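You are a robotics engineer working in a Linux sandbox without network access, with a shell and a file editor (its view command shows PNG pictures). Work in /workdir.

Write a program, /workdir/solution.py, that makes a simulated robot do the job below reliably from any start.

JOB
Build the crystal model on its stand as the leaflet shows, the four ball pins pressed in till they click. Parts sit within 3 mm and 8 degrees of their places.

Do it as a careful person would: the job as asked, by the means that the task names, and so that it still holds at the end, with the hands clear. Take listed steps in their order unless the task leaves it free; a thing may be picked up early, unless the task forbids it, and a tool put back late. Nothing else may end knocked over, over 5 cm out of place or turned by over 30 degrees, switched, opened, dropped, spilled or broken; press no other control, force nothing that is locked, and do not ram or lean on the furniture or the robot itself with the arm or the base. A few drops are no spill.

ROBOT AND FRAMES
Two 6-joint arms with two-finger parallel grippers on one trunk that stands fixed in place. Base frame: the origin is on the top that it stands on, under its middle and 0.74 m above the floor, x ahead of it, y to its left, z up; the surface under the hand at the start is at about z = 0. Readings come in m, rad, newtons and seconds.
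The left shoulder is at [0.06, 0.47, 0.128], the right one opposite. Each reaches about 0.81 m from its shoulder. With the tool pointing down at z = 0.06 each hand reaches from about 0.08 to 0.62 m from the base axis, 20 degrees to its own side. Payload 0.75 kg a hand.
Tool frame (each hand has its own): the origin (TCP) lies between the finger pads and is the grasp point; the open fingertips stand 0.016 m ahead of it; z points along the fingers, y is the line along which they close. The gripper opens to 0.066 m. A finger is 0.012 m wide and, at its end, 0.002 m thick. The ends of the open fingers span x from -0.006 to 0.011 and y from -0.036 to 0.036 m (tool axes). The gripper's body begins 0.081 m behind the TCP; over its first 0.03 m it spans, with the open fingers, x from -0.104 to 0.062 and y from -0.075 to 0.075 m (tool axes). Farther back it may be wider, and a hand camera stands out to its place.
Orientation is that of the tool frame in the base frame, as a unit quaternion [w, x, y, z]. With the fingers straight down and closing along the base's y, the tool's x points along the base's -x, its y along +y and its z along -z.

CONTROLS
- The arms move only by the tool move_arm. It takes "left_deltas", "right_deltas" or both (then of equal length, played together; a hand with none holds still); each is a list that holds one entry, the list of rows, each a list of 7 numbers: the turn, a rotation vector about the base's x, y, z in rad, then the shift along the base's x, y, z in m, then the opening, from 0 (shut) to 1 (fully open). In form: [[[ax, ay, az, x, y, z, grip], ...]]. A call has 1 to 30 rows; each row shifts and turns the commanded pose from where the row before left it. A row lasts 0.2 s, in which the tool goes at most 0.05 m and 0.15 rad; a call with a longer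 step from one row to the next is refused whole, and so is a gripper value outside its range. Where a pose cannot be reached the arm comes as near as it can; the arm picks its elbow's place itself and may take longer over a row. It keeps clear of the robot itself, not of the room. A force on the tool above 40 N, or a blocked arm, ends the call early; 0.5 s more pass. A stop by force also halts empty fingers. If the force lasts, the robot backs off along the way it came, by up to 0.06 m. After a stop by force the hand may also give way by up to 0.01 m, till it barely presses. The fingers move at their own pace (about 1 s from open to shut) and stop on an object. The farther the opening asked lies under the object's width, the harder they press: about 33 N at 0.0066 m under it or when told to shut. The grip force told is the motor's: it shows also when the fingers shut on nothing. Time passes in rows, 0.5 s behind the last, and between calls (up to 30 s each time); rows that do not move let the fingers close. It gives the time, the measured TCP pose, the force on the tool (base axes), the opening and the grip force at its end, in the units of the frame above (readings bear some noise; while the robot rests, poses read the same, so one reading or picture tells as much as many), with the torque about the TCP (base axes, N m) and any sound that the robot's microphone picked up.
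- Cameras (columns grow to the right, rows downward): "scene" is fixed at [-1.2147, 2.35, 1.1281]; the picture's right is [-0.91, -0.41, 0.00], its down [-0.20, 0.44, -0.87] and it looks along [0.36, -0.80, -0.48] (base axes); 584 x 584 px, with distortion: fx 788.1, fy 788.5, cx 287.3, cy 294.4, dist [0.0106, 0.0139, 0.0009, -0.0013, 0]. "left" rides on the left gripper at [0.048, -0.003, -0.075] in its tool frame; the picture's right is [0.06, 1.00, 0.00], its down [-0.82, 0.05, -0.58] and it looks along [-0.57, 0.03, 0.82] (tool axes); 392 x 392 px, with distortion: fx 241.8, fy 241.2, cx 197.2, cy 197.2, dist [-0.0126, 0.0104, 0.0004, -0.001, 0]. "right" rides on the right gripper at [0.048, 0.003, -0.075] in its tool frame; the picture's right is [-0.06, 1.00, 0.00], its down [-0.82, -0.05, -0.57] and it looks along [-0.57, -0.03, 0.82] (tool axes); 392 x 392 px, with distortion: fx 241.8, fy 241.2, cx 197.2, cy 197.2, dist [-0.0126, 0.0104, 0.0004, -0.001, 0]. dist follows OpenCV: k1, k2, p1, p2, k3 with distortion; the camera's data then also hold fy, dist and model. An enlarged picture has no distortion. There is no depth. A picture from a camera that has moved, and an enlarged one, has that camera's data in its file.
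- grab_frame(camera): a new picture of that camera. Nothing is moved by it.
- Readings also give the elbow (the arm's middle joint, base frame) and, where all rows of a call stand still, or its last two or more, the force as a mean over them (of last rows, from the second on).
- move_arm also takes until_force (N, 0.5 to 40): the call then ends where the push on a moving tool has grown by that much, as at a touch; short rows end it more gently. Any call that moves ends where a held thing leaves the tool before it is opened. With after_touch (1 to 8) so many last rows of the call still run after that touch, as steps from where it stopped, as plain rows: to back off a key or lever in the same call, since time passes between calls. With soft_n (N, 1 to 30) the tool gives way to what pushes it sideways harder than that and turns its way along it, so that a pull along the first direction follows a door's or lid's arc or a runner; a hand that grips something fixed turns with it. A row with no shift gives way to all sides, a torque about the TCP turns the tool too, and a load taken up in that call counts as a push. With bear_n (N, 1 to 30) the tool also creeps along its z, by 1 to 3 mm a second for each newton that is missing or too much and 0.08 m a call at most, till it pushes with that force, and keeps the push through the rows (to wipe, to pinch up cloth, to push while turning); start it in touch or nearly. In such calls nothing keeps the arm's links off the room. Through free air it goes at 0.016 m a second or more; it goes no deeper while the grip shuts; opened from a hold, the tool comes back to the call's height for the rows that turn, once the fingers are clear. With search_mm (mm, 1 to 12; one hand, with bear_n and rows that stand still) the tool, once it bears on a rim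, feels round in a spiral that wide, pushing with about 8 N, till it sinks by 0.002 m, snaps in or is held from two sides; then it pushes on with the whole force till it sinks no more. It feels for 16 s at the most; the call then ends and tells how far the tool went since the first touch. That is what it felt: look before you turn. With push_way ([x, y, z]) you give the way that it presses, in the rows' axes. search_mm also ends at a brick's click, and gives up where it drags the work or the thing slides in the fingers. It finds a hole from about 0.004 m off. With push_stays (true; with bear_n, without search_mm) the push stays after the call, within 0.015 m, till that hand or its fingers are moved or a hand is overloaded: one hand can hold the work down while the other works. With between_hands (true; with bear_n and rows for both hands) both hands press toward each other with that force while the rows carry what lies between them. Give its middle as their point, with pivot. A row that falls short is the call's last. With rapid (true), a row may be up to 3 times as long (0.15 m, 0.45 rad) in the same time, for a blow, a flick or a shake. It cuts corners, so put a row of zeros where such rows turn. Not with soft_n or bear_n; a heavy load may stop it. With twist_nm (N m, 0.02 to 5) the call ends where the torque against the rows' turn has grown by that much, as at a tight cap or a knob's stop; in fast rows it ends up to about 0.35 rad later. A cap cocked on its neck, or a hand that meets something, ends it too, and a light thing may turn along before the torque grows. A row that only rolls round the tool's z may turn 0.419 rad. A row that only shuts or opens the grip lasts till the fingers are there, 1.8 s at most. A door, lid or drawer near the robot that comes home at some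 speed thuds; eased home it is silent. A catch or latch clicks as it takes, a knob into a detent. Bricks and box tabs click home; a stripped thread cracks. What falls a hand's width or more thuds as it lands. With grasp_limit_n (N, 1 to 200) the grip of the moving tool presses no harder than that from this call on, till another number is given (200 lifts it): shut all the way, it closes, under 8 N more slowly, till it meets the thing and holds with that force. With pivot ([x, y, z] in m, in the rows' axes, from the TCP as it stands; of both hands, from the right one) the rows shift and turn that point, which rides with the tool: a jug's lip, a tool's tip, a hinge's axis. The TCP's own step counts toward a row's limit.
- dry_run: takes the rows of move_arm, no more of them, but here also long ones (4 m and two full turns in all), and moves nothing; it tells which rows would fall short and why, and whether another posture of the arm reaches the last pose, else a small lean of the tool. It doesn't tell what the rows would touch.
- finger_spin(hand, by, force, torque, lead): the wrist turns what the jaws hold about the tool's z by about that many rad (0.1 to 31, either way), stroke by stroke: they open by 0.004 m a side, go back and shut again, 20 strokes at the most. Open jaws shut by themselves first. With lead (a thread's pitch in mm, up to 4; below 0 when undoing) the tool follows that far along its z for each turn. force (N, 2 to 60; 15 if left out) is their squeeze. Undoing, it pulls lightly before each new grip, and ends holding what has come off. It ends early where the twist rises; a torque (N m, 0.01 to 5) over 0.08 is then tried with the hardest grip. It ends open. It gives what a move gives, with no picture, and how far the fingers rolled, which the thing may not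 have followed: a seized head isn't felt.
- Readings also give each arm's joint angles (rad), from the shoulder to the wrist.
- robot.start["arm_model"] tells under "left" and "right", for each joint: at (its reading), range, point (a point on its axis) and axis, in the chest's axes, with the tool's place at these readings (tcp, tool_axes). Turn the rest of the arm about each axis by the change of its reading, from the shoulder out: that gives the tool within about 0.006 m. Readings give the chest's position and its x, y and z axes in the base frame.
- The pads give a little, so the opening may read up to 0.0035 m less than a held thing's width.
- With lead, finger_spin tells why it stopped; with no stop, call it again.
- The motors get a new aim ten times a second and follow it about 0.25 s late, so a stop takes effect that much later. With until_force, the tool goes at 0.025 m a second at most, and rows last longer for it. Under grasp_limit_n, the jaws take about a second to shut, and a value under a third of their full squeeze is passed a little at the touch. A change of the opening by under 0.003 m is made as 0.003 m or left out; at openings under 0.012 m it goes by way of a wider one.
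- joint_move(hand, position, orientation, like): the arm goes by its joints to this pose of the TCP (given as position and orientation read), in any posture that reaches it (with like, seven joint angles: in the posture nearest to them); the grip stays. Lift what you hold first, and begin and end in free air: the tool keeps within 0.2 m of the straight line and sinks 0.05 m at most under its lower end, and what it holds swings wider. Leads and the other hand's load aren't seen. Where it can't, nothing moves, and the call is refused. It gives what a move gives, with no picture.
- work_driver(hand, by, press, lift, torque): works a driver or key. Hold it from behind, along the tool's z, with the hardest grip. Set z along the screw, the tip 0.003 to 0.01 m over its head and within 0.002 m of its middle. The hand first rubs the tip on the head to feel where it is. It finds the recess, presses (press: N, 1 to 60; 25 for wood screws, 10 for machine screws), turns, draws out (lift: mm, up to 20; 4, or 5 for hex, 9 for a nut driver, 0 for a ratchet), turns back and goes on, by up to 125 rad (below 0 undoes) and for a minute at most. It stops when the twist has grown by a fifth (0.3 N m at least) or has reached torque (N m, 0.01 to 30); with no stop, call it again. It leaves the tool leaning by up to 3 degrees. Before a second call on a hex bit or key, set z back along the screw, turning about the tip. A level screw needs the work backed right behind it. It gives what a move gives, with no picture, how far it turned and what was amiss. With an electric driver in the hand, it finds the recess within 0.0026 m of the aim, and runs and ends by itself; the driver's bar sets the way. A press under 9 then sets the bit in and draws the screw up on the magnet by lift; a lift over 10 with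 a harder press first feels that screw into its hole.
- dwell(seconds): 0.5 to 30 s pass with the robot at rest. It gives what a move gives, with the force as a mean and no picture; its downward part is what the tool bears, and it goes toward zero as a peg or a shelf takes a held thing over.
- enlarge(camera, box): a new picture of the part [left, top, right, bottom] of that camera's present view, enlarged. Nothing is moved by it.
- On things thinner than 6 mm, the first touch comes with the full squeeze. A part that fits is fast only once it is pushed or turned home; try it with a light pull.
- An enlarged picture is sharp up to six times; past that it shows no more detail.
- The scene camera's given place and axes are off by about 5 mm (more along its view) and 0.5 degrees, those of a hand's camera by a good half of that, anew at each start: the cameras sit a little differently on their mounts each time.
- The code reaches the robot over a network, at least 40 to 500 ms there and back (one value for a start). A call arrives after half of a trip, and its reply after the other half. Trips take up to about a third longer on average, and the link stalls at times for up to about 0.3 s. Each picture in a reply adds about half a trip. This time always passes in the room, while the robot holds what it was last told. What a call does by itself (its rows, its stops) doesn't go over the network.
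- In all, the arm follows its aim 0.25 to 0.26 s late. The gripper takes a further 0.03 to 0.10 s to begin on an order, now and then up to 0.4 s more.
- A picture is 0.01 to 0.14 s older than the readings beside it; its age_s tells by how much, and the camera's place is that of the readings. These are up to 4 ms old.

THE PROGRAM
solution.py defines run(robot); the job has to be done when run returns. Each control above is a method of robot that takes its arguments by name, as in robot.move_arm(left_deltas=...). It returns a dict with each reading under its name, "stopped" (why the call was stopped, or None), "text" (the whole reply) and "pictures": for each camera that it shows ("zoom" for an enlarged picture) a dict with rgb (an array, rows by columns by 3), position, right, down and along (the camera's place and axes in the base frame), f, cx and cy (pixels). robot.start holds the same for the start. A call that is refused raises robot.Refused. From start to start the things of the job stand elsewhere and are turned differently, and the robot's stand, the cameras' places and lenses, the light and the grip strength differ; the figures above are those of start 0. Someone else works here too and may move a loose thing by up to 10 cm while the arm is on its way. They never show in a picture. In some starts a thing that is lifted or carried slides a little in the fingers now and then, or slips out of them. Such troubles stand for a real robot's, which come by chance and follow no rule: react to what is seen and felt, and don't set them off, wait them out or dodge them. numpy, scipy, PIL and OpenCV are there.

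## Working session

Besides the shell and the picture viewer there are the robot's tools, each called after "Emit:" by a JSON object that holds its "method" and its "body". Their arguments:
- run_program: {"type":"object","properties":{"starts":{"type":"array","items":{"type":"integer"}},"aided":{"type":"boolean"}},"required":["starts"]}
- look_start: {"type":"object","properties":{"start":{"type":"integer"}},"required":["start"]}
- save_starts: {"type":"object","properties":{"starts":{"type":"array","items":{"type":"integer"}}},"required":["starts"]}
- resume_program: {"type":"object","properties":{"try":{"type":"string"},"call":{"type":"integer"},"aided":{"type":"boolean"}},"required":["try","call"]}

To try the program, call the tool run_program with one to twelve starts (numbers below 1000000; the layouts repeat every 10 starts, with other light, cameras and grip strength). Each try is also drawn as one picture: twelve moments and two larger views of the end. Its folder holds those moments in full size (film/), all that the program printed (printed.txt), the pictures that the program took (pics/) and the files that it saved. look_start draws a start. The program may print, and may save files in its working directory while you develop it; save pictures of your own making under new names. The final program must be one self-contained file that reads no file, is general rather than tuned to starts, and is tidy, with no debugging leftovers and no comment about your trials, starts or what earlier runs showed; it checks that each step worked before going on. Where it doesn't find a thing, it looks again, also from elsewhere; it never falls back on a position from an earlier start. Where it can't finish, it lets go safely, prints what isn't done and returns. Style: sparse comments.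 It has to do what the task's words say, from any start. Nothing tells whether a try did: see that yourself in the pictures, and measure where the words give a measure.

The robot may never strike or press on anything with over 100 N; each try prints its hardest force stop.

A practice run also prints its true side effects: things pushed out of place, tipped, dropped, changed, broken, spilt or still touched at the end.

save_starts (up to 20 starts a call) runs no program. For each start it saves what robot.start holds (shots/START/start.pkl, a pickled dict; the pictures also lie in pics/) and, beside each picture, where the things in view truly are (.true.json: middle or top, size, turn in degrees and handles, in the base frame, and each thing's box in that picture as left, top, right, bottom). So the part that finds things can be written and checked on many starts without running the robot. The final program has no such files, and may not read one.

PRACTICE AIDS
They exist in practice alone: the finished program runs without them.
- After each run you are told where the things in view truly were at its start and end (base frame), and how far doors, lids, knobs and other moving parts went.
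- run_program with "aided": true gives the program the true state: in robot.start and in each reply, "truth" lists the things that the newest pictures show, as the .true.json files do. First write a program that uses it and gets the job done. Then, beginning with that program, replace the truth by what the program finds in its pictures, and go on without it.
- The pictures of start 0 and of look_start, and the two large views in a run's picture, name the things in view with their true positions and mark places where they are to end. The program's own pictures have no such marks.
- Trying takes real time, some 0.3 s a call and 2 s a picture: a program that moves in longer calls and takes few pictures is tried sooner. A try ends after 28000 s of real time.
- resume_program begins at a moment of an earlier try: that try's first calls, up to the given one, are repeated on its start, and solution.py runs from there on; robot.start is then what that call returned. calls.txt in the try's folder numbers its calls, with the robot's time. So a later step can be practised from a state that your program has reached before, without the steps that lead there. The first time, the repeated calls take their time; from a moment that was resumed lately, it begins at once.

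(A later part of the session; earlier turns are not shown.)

```bash
cd /workdir; cat src/f_bench.py src/g_plan.py; cat dev/x_hang.py dev/rec.py
```

```text
# ---------------------------------------------------------------- the bench

def lattice(xs, ys, zs, radius):
    return [[x, y, z, radius] for x in xs for y in ys for z in zs]


def finger_spheres():
    for z in (0.0155, 0.011, 0.005, -0.002, -0.011, -0.022, -0.036, -0.052, -0.07):
        radius = 0.001 + 0.13 * (0.016 - z)
        wide = 0.0053 + 0.262 * (0.016 - z) - 0.8 * radius
        yield from lattice(PAD_X + np.array([-wide, 0, wide]), [radius], [z], radius)


PAD_X = 0.003
LENS = np.array([0.048, 0, -0.075])
FINGER = np.array(list(finger_spheres()))
PALM = np.array(lattice((-0.017, 0.002, 0.021), np.linspace(-0.064, 0.064, 9), [-0.093], 0.014)
                + lattice([0], (-0.015, 0.015), (-0.13, -0.17), 0.036)
                + lattice((-0.047, -0.07, -0.093), (-0.01, 0.01), (-0.112, -0.138), 0.018)
                + [[0.052, 0, -0.083, 0.016]])
PEGS = np.array([[x, y, 0] for x in (-0.095, -0.03, 0.035) for y in (0.093, 0.031, -0.031, -0.093)][:-1])


def placed(T, spheres):
    centres = apply(T, spheres[:, :3])
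    return np.concatenate([centres, np.broadcast_to(spheres[:, 3:], centres.shape[:-1] + (1,))], -1)


def lowest(spheres):
    return (spheres[..., 2] - spheres[..., 3]).min(-1)


def covering(parts):
    return np.concatenate([NOTHING, *(placed(part.T, part.kind.spheres()) for part in parts)]) + [0, 0, 0, 0.0015]


def jaws(gap):
    finger = FINGER + [0, gap / 2, 0, 0]
    return np.r_[finger, finger * [1, -1, 1, 1]]


def hand_spheres(arm, q, gap, loaded=False):
    """Spheres that cover the hand and the forearm at these joint readings."""
    load = [placed(arm.hold, arm.held.spheres())] if loaded and arm.held else []
    T, joints, _ = arm.chain(q + arm.bend(q))
    shares = np.linspace(0, 1, 8)[:, None]
    forearm = apply(arm.base(), joints[..., 3:4, :] * (1 - shares) + joints[..., 2:3, :] * shares)
    forearm = np.concatenate([forearm, np.full(forearm.shape[:-1] + (1,), 0.04)], -1)
    hand = placed(arm.base() @ T, np.concatenate([jaws(gap), PALM, *load]))
    return np.concatenate([hand, forearm], -2)


def solid(T, centre, half=(0, 0, 0), radius=0.0):
    """A box with rounded edges; it also serves as a ball or a rod."""
    return T @ pose(centre), np.array(half, float), radius


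def part_solids(kind, T):
    if kind is FRAME:
        bars = [solid(T, c, np.abs(np.cross(UP, c)) + [0, 0, 0.001], 0.003) for c in SOCKETS]
        return bars + [solid(T, c, (0.004, 0.004, 0), 0.004) for c in CORNERS]
    top = (kind.foot - kind.stem) * kind.flips
    bottom, square = kind.stem - kind.foot, 0.3 * kind.stem
    stem = solid(T, (top + bottom) / 2 * UP, square + (top - bottom) / 2 * UP, kind.stem - square)
    return [solid(T, (0, 0, 0), radius=kind.ball)] * (kind.ball > 0) + [stem] * (kind.stem > 0)


def clearance(spheres, solids, enough=0.03):
    """The room that each set of spheres has from the table and the solids."""
    every = spheres.reshape(-1, 4)
    room = np.minimum(every[:, 2] - every[:, 3] + 0.0015, enough)
    low, high = (np.ascontiguousarray((every[:, :3] + s * (every[:, 3:] + enough)).T) for s in (-1, 1))
    for T, half, radius in solids:
        centre, extent = T[:3, 3], np.abs(T[:3, :3]) @ half + radius
        near = np.flatnonzero((low[2] < centre[2] + extent[2]) & (low[1] < centre[1] + extent[1])
                              & (high[1] > centre[1] - extent[1]) & (low[0] < centre[0] + extent[0])
                              & (high[0] > centre[0] - extent[0]))
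        beyond = np.abs((every[near, :3] - centre) @ T[:3, :3]) - half
        distance = norm(beyond.clip(0)) + beyond.max(1).clip(None, 0) - radius - every[near, 3]
        room[near] = np.minimum(room[near], distance)
    return room.reshape(spheres.shape[:-1]).min(-1)


class Part:
    def __init__(self, kind, T, setbacks=0, support=1.0):
        self.kind, self.T, self.setbacks, self.support, self.doubted_by = kind, T, setbacks, support, None

    @property
    def place(self):
        return self.T[:3, 3]


class Bench:
    """What is known of the things on the table. Fitted parts are kept in the stand's frame."""

    def __init__(self):
        self.stand = self.frame_rest = None
        self.loose, self.fitted, self.pegs = [], [], []
        self.furniture = {"mast": [solid(np.eye(4), (-0.005, 0, 0.2), (0, 0, 0.2), 0.055)]}

    @property
    def fixtures(self):
        return sum(self.furniture.values(), [])

    @property
    def site(self):
        return self.stand[:3, 3]

    @property
    def deck(self):
        return solid(self.stand, (0, 0, 0), (0.075, 0.075, DECK - 0.001))

    def set_arm(self, side, T):
        plate = [solid(T @ flat(0, 0, k * np.pi / 4), (0, 0, 0), (0.1025, 0.0425, 0.018)) for k in range(4)]
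        self.furniture["arm", side] = plate + [solid(T, (0, 0, 0.07), (0, 0, 0.05), 0.07)]

    def set_tray(self, side, T):
        """The beads' tray on the left has pegs; the other has a rack and two rests."""
        if side == "left":
            fittings, self.pegs = [], [solid(T, peg, (0, 0, 0.021), 0.0028) for peg in PEGS]
        else:
            fittings = [solid(T, (x, -0.035, 0), (0.005, 0.07, 0.0165)) for x in (0.017, 0.073)]
            fittings.append(solid(T, (-0.1, -0.027, 0), (0.015, 0.089, 0.0255)))
            self.frame_rest = T @ pose([0.045, -0.035, 0.021])
        self.furniture["tray", side] = fittings + [solid(T, (0, 0, 0), (0.135, 0.125, TRAY_TOP - 0.0015))]

    def set_leaflet(self, T):
        self.furniture["leaflet"] = [solid(T @ pose(R=about(1, 0.3)), (0.04, 0, 0.15), (0.042, 0.212, 0.16)),
                                     solid(T, (0.1, 0, 0), (0.08, 0.212, 0.06))]

    def on_stand(self):
        return [Part(part.kind, self.stand @ part.T) for part in self.fitted]

    def solids(self, without=None):
        solids = self.fixtures + self.pegs + [self.deck]
        solids += [solid(self.stand, rod, (0, 0, ROD_TOP - 0.003), 0.003) for rod in RODS]
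        for part in self.loose + self.on_stand():
            if part is not without:
                solids += part_solids(part.kind, part.T)
        return solids

    def blockers(self, but_at=None):
        """Whatever may hide an edge, leaving out the part at one place."""
        return covering(part for part in self.loose + self.on_stand()
                        if but_at is None or norm(part.place - but_at) > 0.012)

    def before_stand(self, arm):
        return covering(self.loose + ([Part(arm.held, arm.tool() @ arm.hold)] if arm.held else []))

    def forget(self, part):
        self.loose = [other for other in self.loose if other is not part]

    def missing(self, kind):
        return kind.count - sum(part.kind is kind for part in self.loose + self.fitted)

    def could_lie_at(self, X):
        taken = any(norm(part.place - X) < 0.018 and part.kind is not FRAME for part in self.loose + self.on_stand())
        highest = ROD_TOP if norm(X[:2] - self.stand[:2, 3]) < 0.08 else 0.1
        return (not taken and -0.1 < X[0] < 0.68 and abs(X[1]) < 0.72 and X[2] < highest
                and clearance(np.array([[*X, 0]]), self.fixtures) > 0.004)

    def cuts_model(self, centre):
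        """Whether a ball at this centre would overlap a fitted one."""
        return any(norm(part.place - centre) < 0.026 for part in self.on_stand() if part.kind.layer in RADIUS)

    def surface_under(self, X):
        column = np.array(lattice([X[0]], [X[1]], (0, TRAY_TOP), -0.003))
        covered = np.sum(clearance(column[:, None], self.fixtures + [self.deck]) < 0)
        return np.array([X[0], X[1], (0, TRAY_TOP, DECK)[covered]])

    def threaded(self, part):
        """Whether a loose part is on a rod or in a socket, where it cannot simply be picked up."""
        x = apply(inv(self.stand), part.place)
        if part.kind is FRAME:
            return norm(x[:2]) < 0.006 and x[2] < ROD_TOP - 0.02
        holds = SOCKETS if part.kind is PIN else RODS
        return norm(x[:2] - holds[:, :2]).min() < 0.006 and (part.kind is not PIN or x[2] > 0.08)

    def move_stand(self, T):
        T = flat(*planar(T))
        for part in filter(self.threaded, self.loose):
            part.T = T @ inv(self.stand) @ part.T
        self.stand = T
        for fitted in self.on_stand():
            self.loose = [part for part in self.loose if norm(part.place - fitted.place) > 0.012]

    def review_balls(self, views, sure=2):
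        """Brings the loose beads and pins up to date with these pictures."""
        for colour, level in BALL_LEVELS.items():
            known = [part for part in self.loose if part.kind.layer == colour]
            for part in known:
                rings = [view.values(colour, view.project(part.place + 0.009 * circle(8))) for view in views]
                shares = [np.mean(values > level) for values in rings if len(values) == 8]
                if len(shares) > 1 and max(shares) < 0.4:
                    self.loose.remove(part)
            for centre, sightings in locate_balls(views, colour):
                same = [part for part in known if part in self.loose and norm(part.place - centre) < 0.018]
                wanted = sum(self.missing(kind) for kind in KINDS if kind.layer == colour) > 0
                if same and sightings >= sure:
                    same[0].T = pose(centre, same[0].T[:3, :3])
                elif (sightings >= sure or wanted) and self.could_lie_at(centre) and not self.cuts_model(centre):
                    self.loose.append(self.ball_part(views, colour, centre))

    def ball_part(self, views, colour, centre):
        if colour == "red":
            axis, score = shaft_of(views, centre, self.blockers(centre))
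            note('red ball', centre, score)  #D
            if score > 0.125:
                return Part(PIN, pointing(centre, axis))
        return Part(RED if colour == "red" else GREEN, pose(centre))

    def look_for(self, kind, views, low, high):
        """Adds the spindles, tubes or frame that these pictures show most clearly, but no more than the kit has."""
        if kind is FRAME:
            guesses = [*frame_guesses(views, low, high), *self.stand @ CAUGHT_ON_RODS]
        else:
            spots = [X for X in sleeve_guesses(views, kind, low, high) if self.could_lie_at(X + 0.023 * UP)]
            guesses = [sleeve_at(views, kind, self.surface_under(X), self.blockers()) for X in spots]
        guesses += [self.stand @ pose(seat) for step, places, z in STEPS if step is kind for seat in places + z * UP]
        for _ in range(2):
            fits = [Fit(kind.outline, T, facing(views, T[:3, 3]), [0.1] * 3 + [0.004] * 3, 0.004, self.blockers())
                    for T in guesses]
            guesses = [fit.T for fit in fits if fit.support > 0.35]
        for fit in fits:
            fit.support = credit(fit, facing(views, fit.T[:3, 3]), kind)
        for fit in sorted(fits, key=lambda fit: -fit.support):
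            around_model = kind is FRAME and norm(fit.T[:2, 3] - self.site[:2]) < 0.02
            if fit.support > 0.55 and (around_model or self.could_lie_at(fit.T[:3, 3])):
                self.loose.append(Part(kind, fit.T, support=fit.support))
            if self.missing(kind) < 0:
                self.forget(min((part for part in self.loose if part.kind is kind), key=lambda part: part.support))


# ---------------------------------------------------------------- planning

def tool_turns():
    leans = [np.sin(lean) * circle(n) - np.cos(lean) * UP
             for lean, n in ((1e-6, 1), (0.17, 8), (0.34, 12), (0.5, 16), (0.65, 20), (0.79, 24))]
    rolls = about(2, np.arange(24) * np.pi / 12) @ np.diag([-1.0, 1, -1])
    return (swing(-UP, np.concatenate(leans))[:, None] @ rolls).reshape(-1, 3, 3)


TURNS = tool_turns()
FLIP = np.diag([1.0, -1, -1, 1])
CRUISE, BACK_OFF, LIFT, HOVER = 0.172, 0.045, 0.04, 0.016
LEAST_ROOM, RELEASE_PLAY = 0.002, 0.009
PRESS_GAP, PRESSED = 0.008, np.array([PAD_X, 0, 0.0305])  # the opening, and the ball's place under the fingertips
# Where a part may be gripped, with a cost for each choice: how far from its middle, and how near the fingertips.
GRIP_SPOTS = {PIN: [(0, 0), (0.03, 2.5), (0.046, 2.5)], FRAME: [(0.011, 0), (0, 1.5)]}
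DEPTHS = [(0.007, 0), (0.009, 0.7), (0.0115, 3), (0.0135, 8)]
FRAME_DEPTHS = [(0.0055, -2.5), (0.0065, -1.2), (0.0075, 0), (0.009, 1.5), *DEPTHS[2:]]

Goal = namedtuple("Goal", "T rise fall")  # a part's resting pose, the height it comes from, how far it may slide down
Grasp = namedtuple("Grasp", "cost hold tool gap depth width", defaults=[None] * 4)
Plan = namedtuple("Plan", "cost arm grasp goal T fall")


def strain(q):
    limits = np.exp((Q_LOW - q).clip(None, 0) / 0.08) + np.exp((q - Q_HIGH).clip(None, 0) / 0.08)
    return limits.sum(-1) + ((1.0 - q[..., 2]).clip(0) / 0.35) ** 2


def lean_cost(T):
    return (angle(T[..., :3, 2], -UP) / 0.8) ** 2


def crowding(room):
    return np.where(room < LEAST_ROOM, np.inf, (np.clip(0.007 - room, 0, None) / 0.0025) ** 2)


def outward(arm, T):
    return unit((T[..., :3, 3] - arm.shoulder) * [1, 1, 0])


def slant(arm, T):
    """How much a way up has to lean away from the arm's own foot."""
    return 0.45 * np.clip((0.175 - norm(T[..., :2, 3] - arm.shoulder[:2])) / 0.04, 0, 1)


def lifted(arm, T):
    return shifted(T, LIFT * (UP + slant(arm, T)[..., None] * outward(arm, T)))


def foot_room(arm, q, gap):
    """Roughly how far the hand, where the robot believes it to be, is from the zone kept free around its foot."""
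    hand = (lattice([0], (-gap / 2, gap / 2), [-0.018], 0.052) + lattice([0], (-0.023, 0.023), [-0.091], 0.084)
            + [[-0.088, 0, -0.107, 0.06]])
    X = placed(arm.chain(q - SAG * arm.gravity(q))[0], np.array(hand))
    return (np.hypot((norm(X[..., :2] - arm.shoulder[:2]) - 0.085).clip(0), X[..., 2] - 0.063) - X[..., 3]).min(-1)


def grip_choices(part, aside):
    """Tool orientations with their gripped points, and what speaks against each."""
    kind, axis, R = part.kind, part.T[:3, 2], TURNS
    if kind is FRAME:
        points, R = np.repeat(apply(part.T, SOCKETS), len(R), 0), np.tile(R, (4, 1, 1))
        square = unit(points - part.place) * np.sign(np.sum((points - part.place) * R[:, :, 1], 1) + 1e-9)[:, None]
        points = points + aside * np.cross(axis, square) * np.sign(axis[2])
    else:
        along = np.sign(R[:, :, 2] @ axis) * (kind.foot - 0.015) * isinstance(kind, Sleeve) + aside
        points, square = part.place - np.outer(along, axis), unit(R[:, :, 1] - np.outer(R[:, :, 1] @ axis, axis))
    near = angle(R[:, :, 1], square) < 0.15
    R = np.where(near[:, None, None], swing(R[:, :, 1], square) @ R, R)
    cost = 10 * (R[:, :, 1] @ axis) ** 2
    if isinstance(kind, Bead):
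        cost += 2 * (np.arccos(np.abs(R @ unit(LENS) @ axis)) - 0.7).clip(0, 0.6)
    keep = near | (kind.layer in RADIUS and not aside)
    return R[keep], points[keep], cost[keep]


def grasps(bench, arm, part):
    return [grasp for spot in GRIP_SPOTS.get(part.kind, [(0, 0)]) for grasp in grasps_at(bench, arm, part, *spot)]


def grasps_at(bench, arm, part, aside, dislike):
    R, points, base_cost = grip_choices(part, aside)
    for T in arm.failed_grasps:
        base_cost += (0.7 + 2.5 * (np.sum(R * T[:3, :3], (1, 2)) > 2.9)) * (norm(points - T[:3, 3]) < 0.022)
    kind, solids, own = part.kind, bench.solids(part), part_solids(part.kind, part.T)
    width = 2 * kind.stem if aside else kind.width
    best, tools, sizes = np.full(len(R), np.inf), pose(points, R), np.zeros((len(R), 3))
    for depth, shallow in FRAME_DEPTHS if kind is FRAME else DEPTHS:
        T = pose(points - R @ [PAD_X, 0, depth], R)
        q, usable = arm.joints_for(np.array([T, backed(T, 0.02), backed(T, BACK_OFF), lifted(arm, T)]))
        for play, narrow in ((0.018, 0), (0.009, 1)):
            cost = base_cost + dislike + shallow + narrow + lean_cost(T) + strain(q).max(0)
            cost += ((0.012 - foot_room(arm, q, width + play).min(0)).clip(0) / 0.007) ** 2
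            i = np.flatnonzero(usable.all(0) & (cost < np.minimum(best, 40)))
            shut = placed(T[i], jaws(width))
            room = np.minimum(clearance(hand_spheres(arm, q[:, i], width + play), solids, 0.008).min(0),
                              clearance(shut, solids, 0.008))
            cost = cost[i] + crowding(room - (clearance(shut, own, 0.002) < -0.0015))
            i, cost = i[cost < best[i]], cost[cost < best[i]]
            best[i], tools[i], sizes[i] = cost, T[i], (width + play, depth, width)
    holds = inv(tools) @ part.T
    if kind.flips:
        holds[holds[:, 2, 2] > 0] @= FLIP
    return [Grasp(best[i], holds[i], tools[i], *sizes[i]) for i in np.flatnonzero(np.isfinite(best))]


def best_plan(bench, arm, kind, grasp_list, goals):
    """The cheapest way to bring a part, in one of these grasps, to one of these goals; None if there is none."""
    if not grasp_list:
        return None
    n = 4 if kind is FRAME else 24
    rests = np.array([goal.T for goal in goals])[:, None] @ flat(0, 0, np.arange(n) * 2 * np.pi / n)
    holds = inv(np.array([grasp.hold for grasp in grasp_list]))
    reserve = grasp_list[0].tool is not None  # a part that is yet to be gripped will not sit quite as planned
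    g, s, y = np.nonzero(np.einsum("syi,gi->gsy", rests[..., 2, :3], holds[:, :3, 2]) < -0.48 - 0.1 * reserve)
    tools = rests[s, y] @ holds[g]
    rises, falls = np.array([goal[1:] for goal in goals])[s].T
    costs, interim = np.array([grasp.cost for grasp in grasp_list])[g] + lean_cost(tools), goals[0].rise == LIFT
    if kind in (PIN, TUBE, SPINDLE):
        costs += (3 if interim else 40) * (holds[g, 2, 0] + 0.03).clip(0, 0.3)  # seen end on by the camera
    order, solids, best = np.argsort(costs), bench.solids(), None

    def column(i, heights):
        return arm.joints_for(shifted(tools[i], heights[..., None] * UP))

    def room_at(q):
        return clearance(hand_spheres(arm, q, kind.width + RELEASE_PLAY), solids, 0.012) - 0.0015 * (1 + reserve)

    def unseen(i):
        sight = np.linspace(apply(tools[i], LENS), apply(rests[s[i], y[i]], -0.4 * kind.foot * UP), 16, axis=1)
        return clearance(np.insert(sight + rises[i, None, None] * UP, 3, 0.006, -1), solids, 0.001) < 0

    for i in np.array_split(order, len(order) // 1500 + 1):
        if not len(i) or best and costs[i[0]] > best.cost - 0.3:
            break
        q, usable = column(i, np.array([falls[i], rises[i]]))
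        i, q = i[usable.all(0)], q[:, usable.all(0)]
        costs[i] += 0 if interim else 2.5 * unseen(i)
        rough = costs[i] + strain(q).max(0) + crowding(room_at(q[0]))
        i = i[np.argsort(rough)[:min(80, np.isfinite(rough).sum())]]
        if not len(i):
            continue
        heights = np.linspace(rises[i], 0, 14)
        q, usable = column(i, heights)
        total = costs[i] + np.maximum.accumulate(strain(q) + crowding(room_at(q) * usable))
        total += heights / 0.001 if interim else (heights / 0.06) ** 2
        total[heights > falls[i] + 1e-6] = np.inf
        level, j = np.unravel_index(total.argmin(), total.shape)
        if total[level, j] < (best.cost if best else np.inf):
            k = i[j]
            best = Plan(total[level, j], arm, grasp_list[g[k]], goals[s[k]], rests[s[k], y[k]], heights[level, j])
    return best


def resting_goals(bench, kind, giver, taker, hold=None):
    """Ways to leave a part on the table so that the taker can grip it well: standing, lying, or as it is held."""
    attitudes = [] if kind is PIN else [(pose(kind.foot * UP), (0.4, -0.4) if kind is FRAME else (0,))]
    if kind is FRAME:
        yield Goal(bench.frame_rest, LIFT, 0.013)
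    else:
        lying = pose(max(kind.ball, kind.stem) * UP, about(1, -1.41 if kind is PIN else -np.pi / 2))
        attitudes.append((lying, (-0.8, -0.35, 0.35, 0.8)))
    for lean in () if hold is None else (0.6, -0.6) if kind is FRAME and abs(hold[2, 2]) < 0.5 else (0,):
        hanging = FLIP @ pose(R=about(0, lean) @ hold[:3, :3])
        attitudes.append((shifted(hanging, -lowest(placed(hanging, kind.spheres())) * UP), (np.pi,)))
    x, y = (values.ravel() for values in np.meshgrid(np.arange(0.055, 0.47, 0.015), np.arange(-0.36, 0.37, 0.015)))
    away = np.arctan2(y - taker.shoulder[1], x - taker.shoulder[0])
    off_table = [(shifted(T, UP), *shape) for T, *shape in bench.solids()]
    for attitude, turns in attitudes:
        rests = np.concatenate([flat(x, y, away + turn) @ attitude for turn in turns])
        room = clearance(placed(shifted(rests, UP), kind.spheres()), off_table, 0.05)
        cost = np.where(room < 0.012, np.inf, ((0.05 - room) / 0.03) ** 2)
        cost += (np.clip(0.22 - norm(rests[:, :2, 3] - bench.stand[:2, 3]), 0, None) / 0.08) ** 2
        cost += (np.clip(0.2 - norm(rests[:, :2, 3]), 0, None) / 0.07) ** 2
        for arm in (giver, taker):
            cost += ((norm(rests[:, :2, 3] - arm.shoulder[:2]) - 0.38) / 0.13) ** 2
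        for _ in range(8):
            T = rests[cost.argmin()]
            if np.isfinite(cost.min()):
                yield Goal(T, LIFT, 0.013)
            cost[(norm(rests[:, :3, 3] - T[:3, 3]) < 0.05) & (norm(rests[:, :3, 1] - T[:3, 1]) < 0.3)] = np.inf


def pressing_pose(bench, arms, pin):
    """An arm and a tool pose that set both fingertips on top of a pin's ball."""
    R, options = TURNS[TURNS[:, 2, 2] < -0.9], []
    T = pose(pin.place - R @ PRESSED, R)
    for rank, arm in enumerate(arms):
        q, usable = arm.joints_for(np.array([T, shifted(T, 0.03 * UP)]))
        room = clearance(hand_spheres(arm, q[0], PRESS_GAP), bench.solids(pin)) * usable.all(0)
        cost = rank + 8 * lean_cost(T) + 2 * strain(q).max(0) + crowding(room - 0.005) + 0.1 * norm(q[0] - arm.q)
        options.append((cost.min(), rank, arm, T[cost.argmin()]))
    if not np.isfinite(min(options)[0]):
        raise Halt("the pin cannot be reached from above")
    return min(options)[2:]


def viewpoint(bench, arm, X, distances, penalty, pitches=(0.2, 0.38)):
    """Joint readings from which the hand's camera has X in plain view; penalty rates the directions from X."""
    rays = [about(0, side) @ about(1, -pitch) @ UP for pitch in pitches for side in (-0.33, 0, 0.33)
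            if pitch < 0.25 or not side and not arm.held]
    spots = np.array([LENS + distance * ray for distance in distances for ray in rays])
    R = np.repeat(TURNS[::2], len(spots), 0)
    T = pose(X - (R @ np.tile(spots, (len(TURNS[::2]), 1))[..., None])[..., 0], R)
    q, usable = arm.joints_for(T)
    usable &= T[:, 2, 3] > CRUISE + 0.012
    q, eyes, solids = q[usable], apply(T[usable], LENS), bench.solids()
    cost = penalty(unit(eyes - X)) + 5 * norm(eyes - X) + 2 * strain(q) + norm((q - arm.q) * [1, 1, 1, 0.5, 0.5, 0.3])
    for i in np.array_split(np.argsort(cost), len(cost) // 40 + 1):
        spheres = hand_spheres(arm, q[i], arm.gap, True)
        sight = X + unit(eyes[i] - X)[:, None] * np.linspace(0.085, 0.25, 20)[:, None]
        plain = clearance(np.insert(sight, 3, 0.012, -1), bench.fixtures) > 0
        good = plain & (clearance(spheres, solids) > 0.02) & (lowest(spheres) > CRUISE - 0.005)
        if good.any():
            return q[i[good.argmax()]]
    raise Halt("there is no viewpoint")


def route(bench, arm, goal):
    """Joint readings that lead to the goal well clear of everything: up, across and down."""
    solids, gap, rng = bench.solids(), max(arm.gap, arm.grip * FULL_GAP), np.random.default_rng(0)

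    def raised(q, level, drawn_in=0.0):
        T, rise = arm.tool_at(q), level - lowest(hand_spheres(arm, q, gap, True))
        if rise < 0.004 and not drawn_in:
            return q
        ways = UP + np.outer(slant(arm, T) - np.array([0, 0.3, 0.6, 1, 1.5]), outward(arm, T))
        options = arm.joints_for(shifted(T, max(rise, 0) * ways - drawn_in * outward(arm, T)))[0]
        return options[np.argmax(options[:, 2] > Q_LOW[2])].clip(Q_LOW, Q_HIGH)

    def spare_room(path):
        spheres = hand_spheres(arm, between([arm.q, *path], 30), gap, True)
        room = clearance(spheres, solids)
        run = np.r_[0, np.cumsum(norm(np.diff(spheres[..., :3], axis=0)).max(1))]
        needed = np.minimum(np.minimum(room[0] + 0.08 * run, room[-1] + 0.08 * (run[-1] - run)) - 0.004, 0.018)
        return (room - needed).min(), room.min() - min(room[0] - 0.002, room[-1] - 0.002, 0.005)

    def candidates():
        if np.abs(goal - arm.q).max() < 0.25:
            yield [goal]
        for drawn_in, level in product((0, 0.06, 0.12), (CRUISE, CRUISE + 0.025, CRUISE + 0.06)):
            detour = [raised(q, level, drawn_in) for q in (arm.q, goal) if drawn_in and q[1] > -0.3]
            yield [raised(arm.q, level), *detour, raised(goal, level), goal]
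        for _ in range(150):
            ends = [raised(q, rng.uniform(0.08, 0.24)) for q in (arm.q, goal)]
            knots = np.array([ends[0], raised(np.mean(ends, 0), rng.uniform(0.18, 0.26)), ends[1]])
            yield [*(knots + rng.normal(size=(3, 6)) * rng.uniform(0, 0.2, (3, 1))).clip(Q_LOW, Q_HIGH), goal]

    rated = []
    for path in candidates():
        spare, least = spare_room(path)
        if spare > 0:
            return path
        rated += [(spare, path)] * bool(least > 0)
    if not rated:
        raise Halt("there is no clear way")
    return max(rated, key=lambda entry: entry[0])[1]
_line_up, _measure, _release, HANG = Builder.line_up, Builder.measure_hold, Builder.release, []
def line_up(self, arm, T, entry, feet):
    if arm.held is FRAME and not HANG:
        g = np.random.default_rng(int(abs(self.robot.start['pictures']['left']['f']) * 1e4) + int(abs(self.robot.start['left_position'][1]) * 1e5))
        turn = g.choice([-1, -1, 1]) * g.uniform(0.2, 0.34)
        arm.hold = tipped(arm.hold, pose([PAD_X, 0, 0.006]), [turn])[0]
        HANG.append(True); note('INJECTED tilt', turn)
    _line_up(self, arm, T, entry, feet)
def measure(self, arm, *a):
    return True if HANG == [True] else _measure(self, arm, *a)
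def release(self, arm):
    if HANG: HANG[0] = False
    _release(self, arm)
_mount = Builder.mount
def mount(self, *a):
    try: _mount(self, *a)
    finally:
        if HANG: HANG[0] = False
Builder.line_up, Builder.measure_hold, Builder.release, Builder.mount = line_up, measure, release, mount


import pickle, time, traceback
np.set_printoptions(precision=2, suppress=True, linewidth=250)
NOTES, KEPT, REC = [], [], [None]
def note(*a, keep=None):
    r = REC[0]
    NOTES.append(f"{r.n if r else 0} " + ' '.join(f'{x:.3g}' if isinstance(x, (float, np.floating)) else ' '.join(str(x).split()) for x in a))
    if keep: KEPT.append((r.n if r else 0, keep[0], keep[1] and keep[1].name, keep[2], [(v.n, v.T) for v in keep[3]]))
_init = View.__init__
def _view_init(s, *a):
    _init(s, *a); s.n = REC[0].n if REC[0] else 0
View.__init__ = _view_init
class Rec:
    def __init__(s, robot):
        s.r = robot; s.start = robot.start; s.Refused = robot.Refused; s.log = [('start', {}, s.pack(robot.start))]; s.n = 0; REC[0] = s
    def pack(s, r):
        r = dict(r); r['pictures'] = {k: dict(p, rgb=None) for k, p in r.get('pictures', {}).items()}
        return r
    def __getattr__(s, name):
        def f(**kw):
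            if s.n > 1700: raise RuntimeError("too many calls")
            r = getattr(s.r, name)(**kw); s.n += 1
            s.log.append((name, kw, s.pack(r)))
            extra = [l for l in r['text'].split('\n') if not l.startswith(('left_', 'right_', 'clock', 'chest')) and "allow a turn" not in l and "stops so far" not in l and 'mean' not in l]
            if name not in ('enlarge', 'dry_run') and (extra or r['stopped']): note('   CALL', extra)
            return r
        return f
def run(robot):
    robot = Rec(robot); t = time.time(); b = Builder(robot)
    try: main(b)
    except Exception: note(traceback.format_exc()); print(traceback.format_exc()[-300:])
    print('fitted', len(b.bench.fitted), 'cpu', round(time.process_time()), 'wall', round(time.time() - t), 'halts', sum('HALT' in n or 'MISSING' in n for n in NOTES))
    open('notes.txt', 'w').write('\n'.join(NOTES) + '\n')
    state = dict(arms={a.side: (a.cal, a.origin, a.cast) for a in b.arms}, stand=b.bench.stand, fixtures=b.bench.fixtures, pegs=b.bench.pegs,
                 loose=[(p.kind.name, p.T) for p in b.bench.loose], fitted=[(p.kind.name, p.T) for p in b.bench.fitted])
    pickle.dump((robot.log, KEPT, state), open('log.pkl', 'wb'))
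def main(b):
    try: b.build()
    except Halt as h: print('STOPPED', h); note('STOPPED', h)
    b.withdraw()
```

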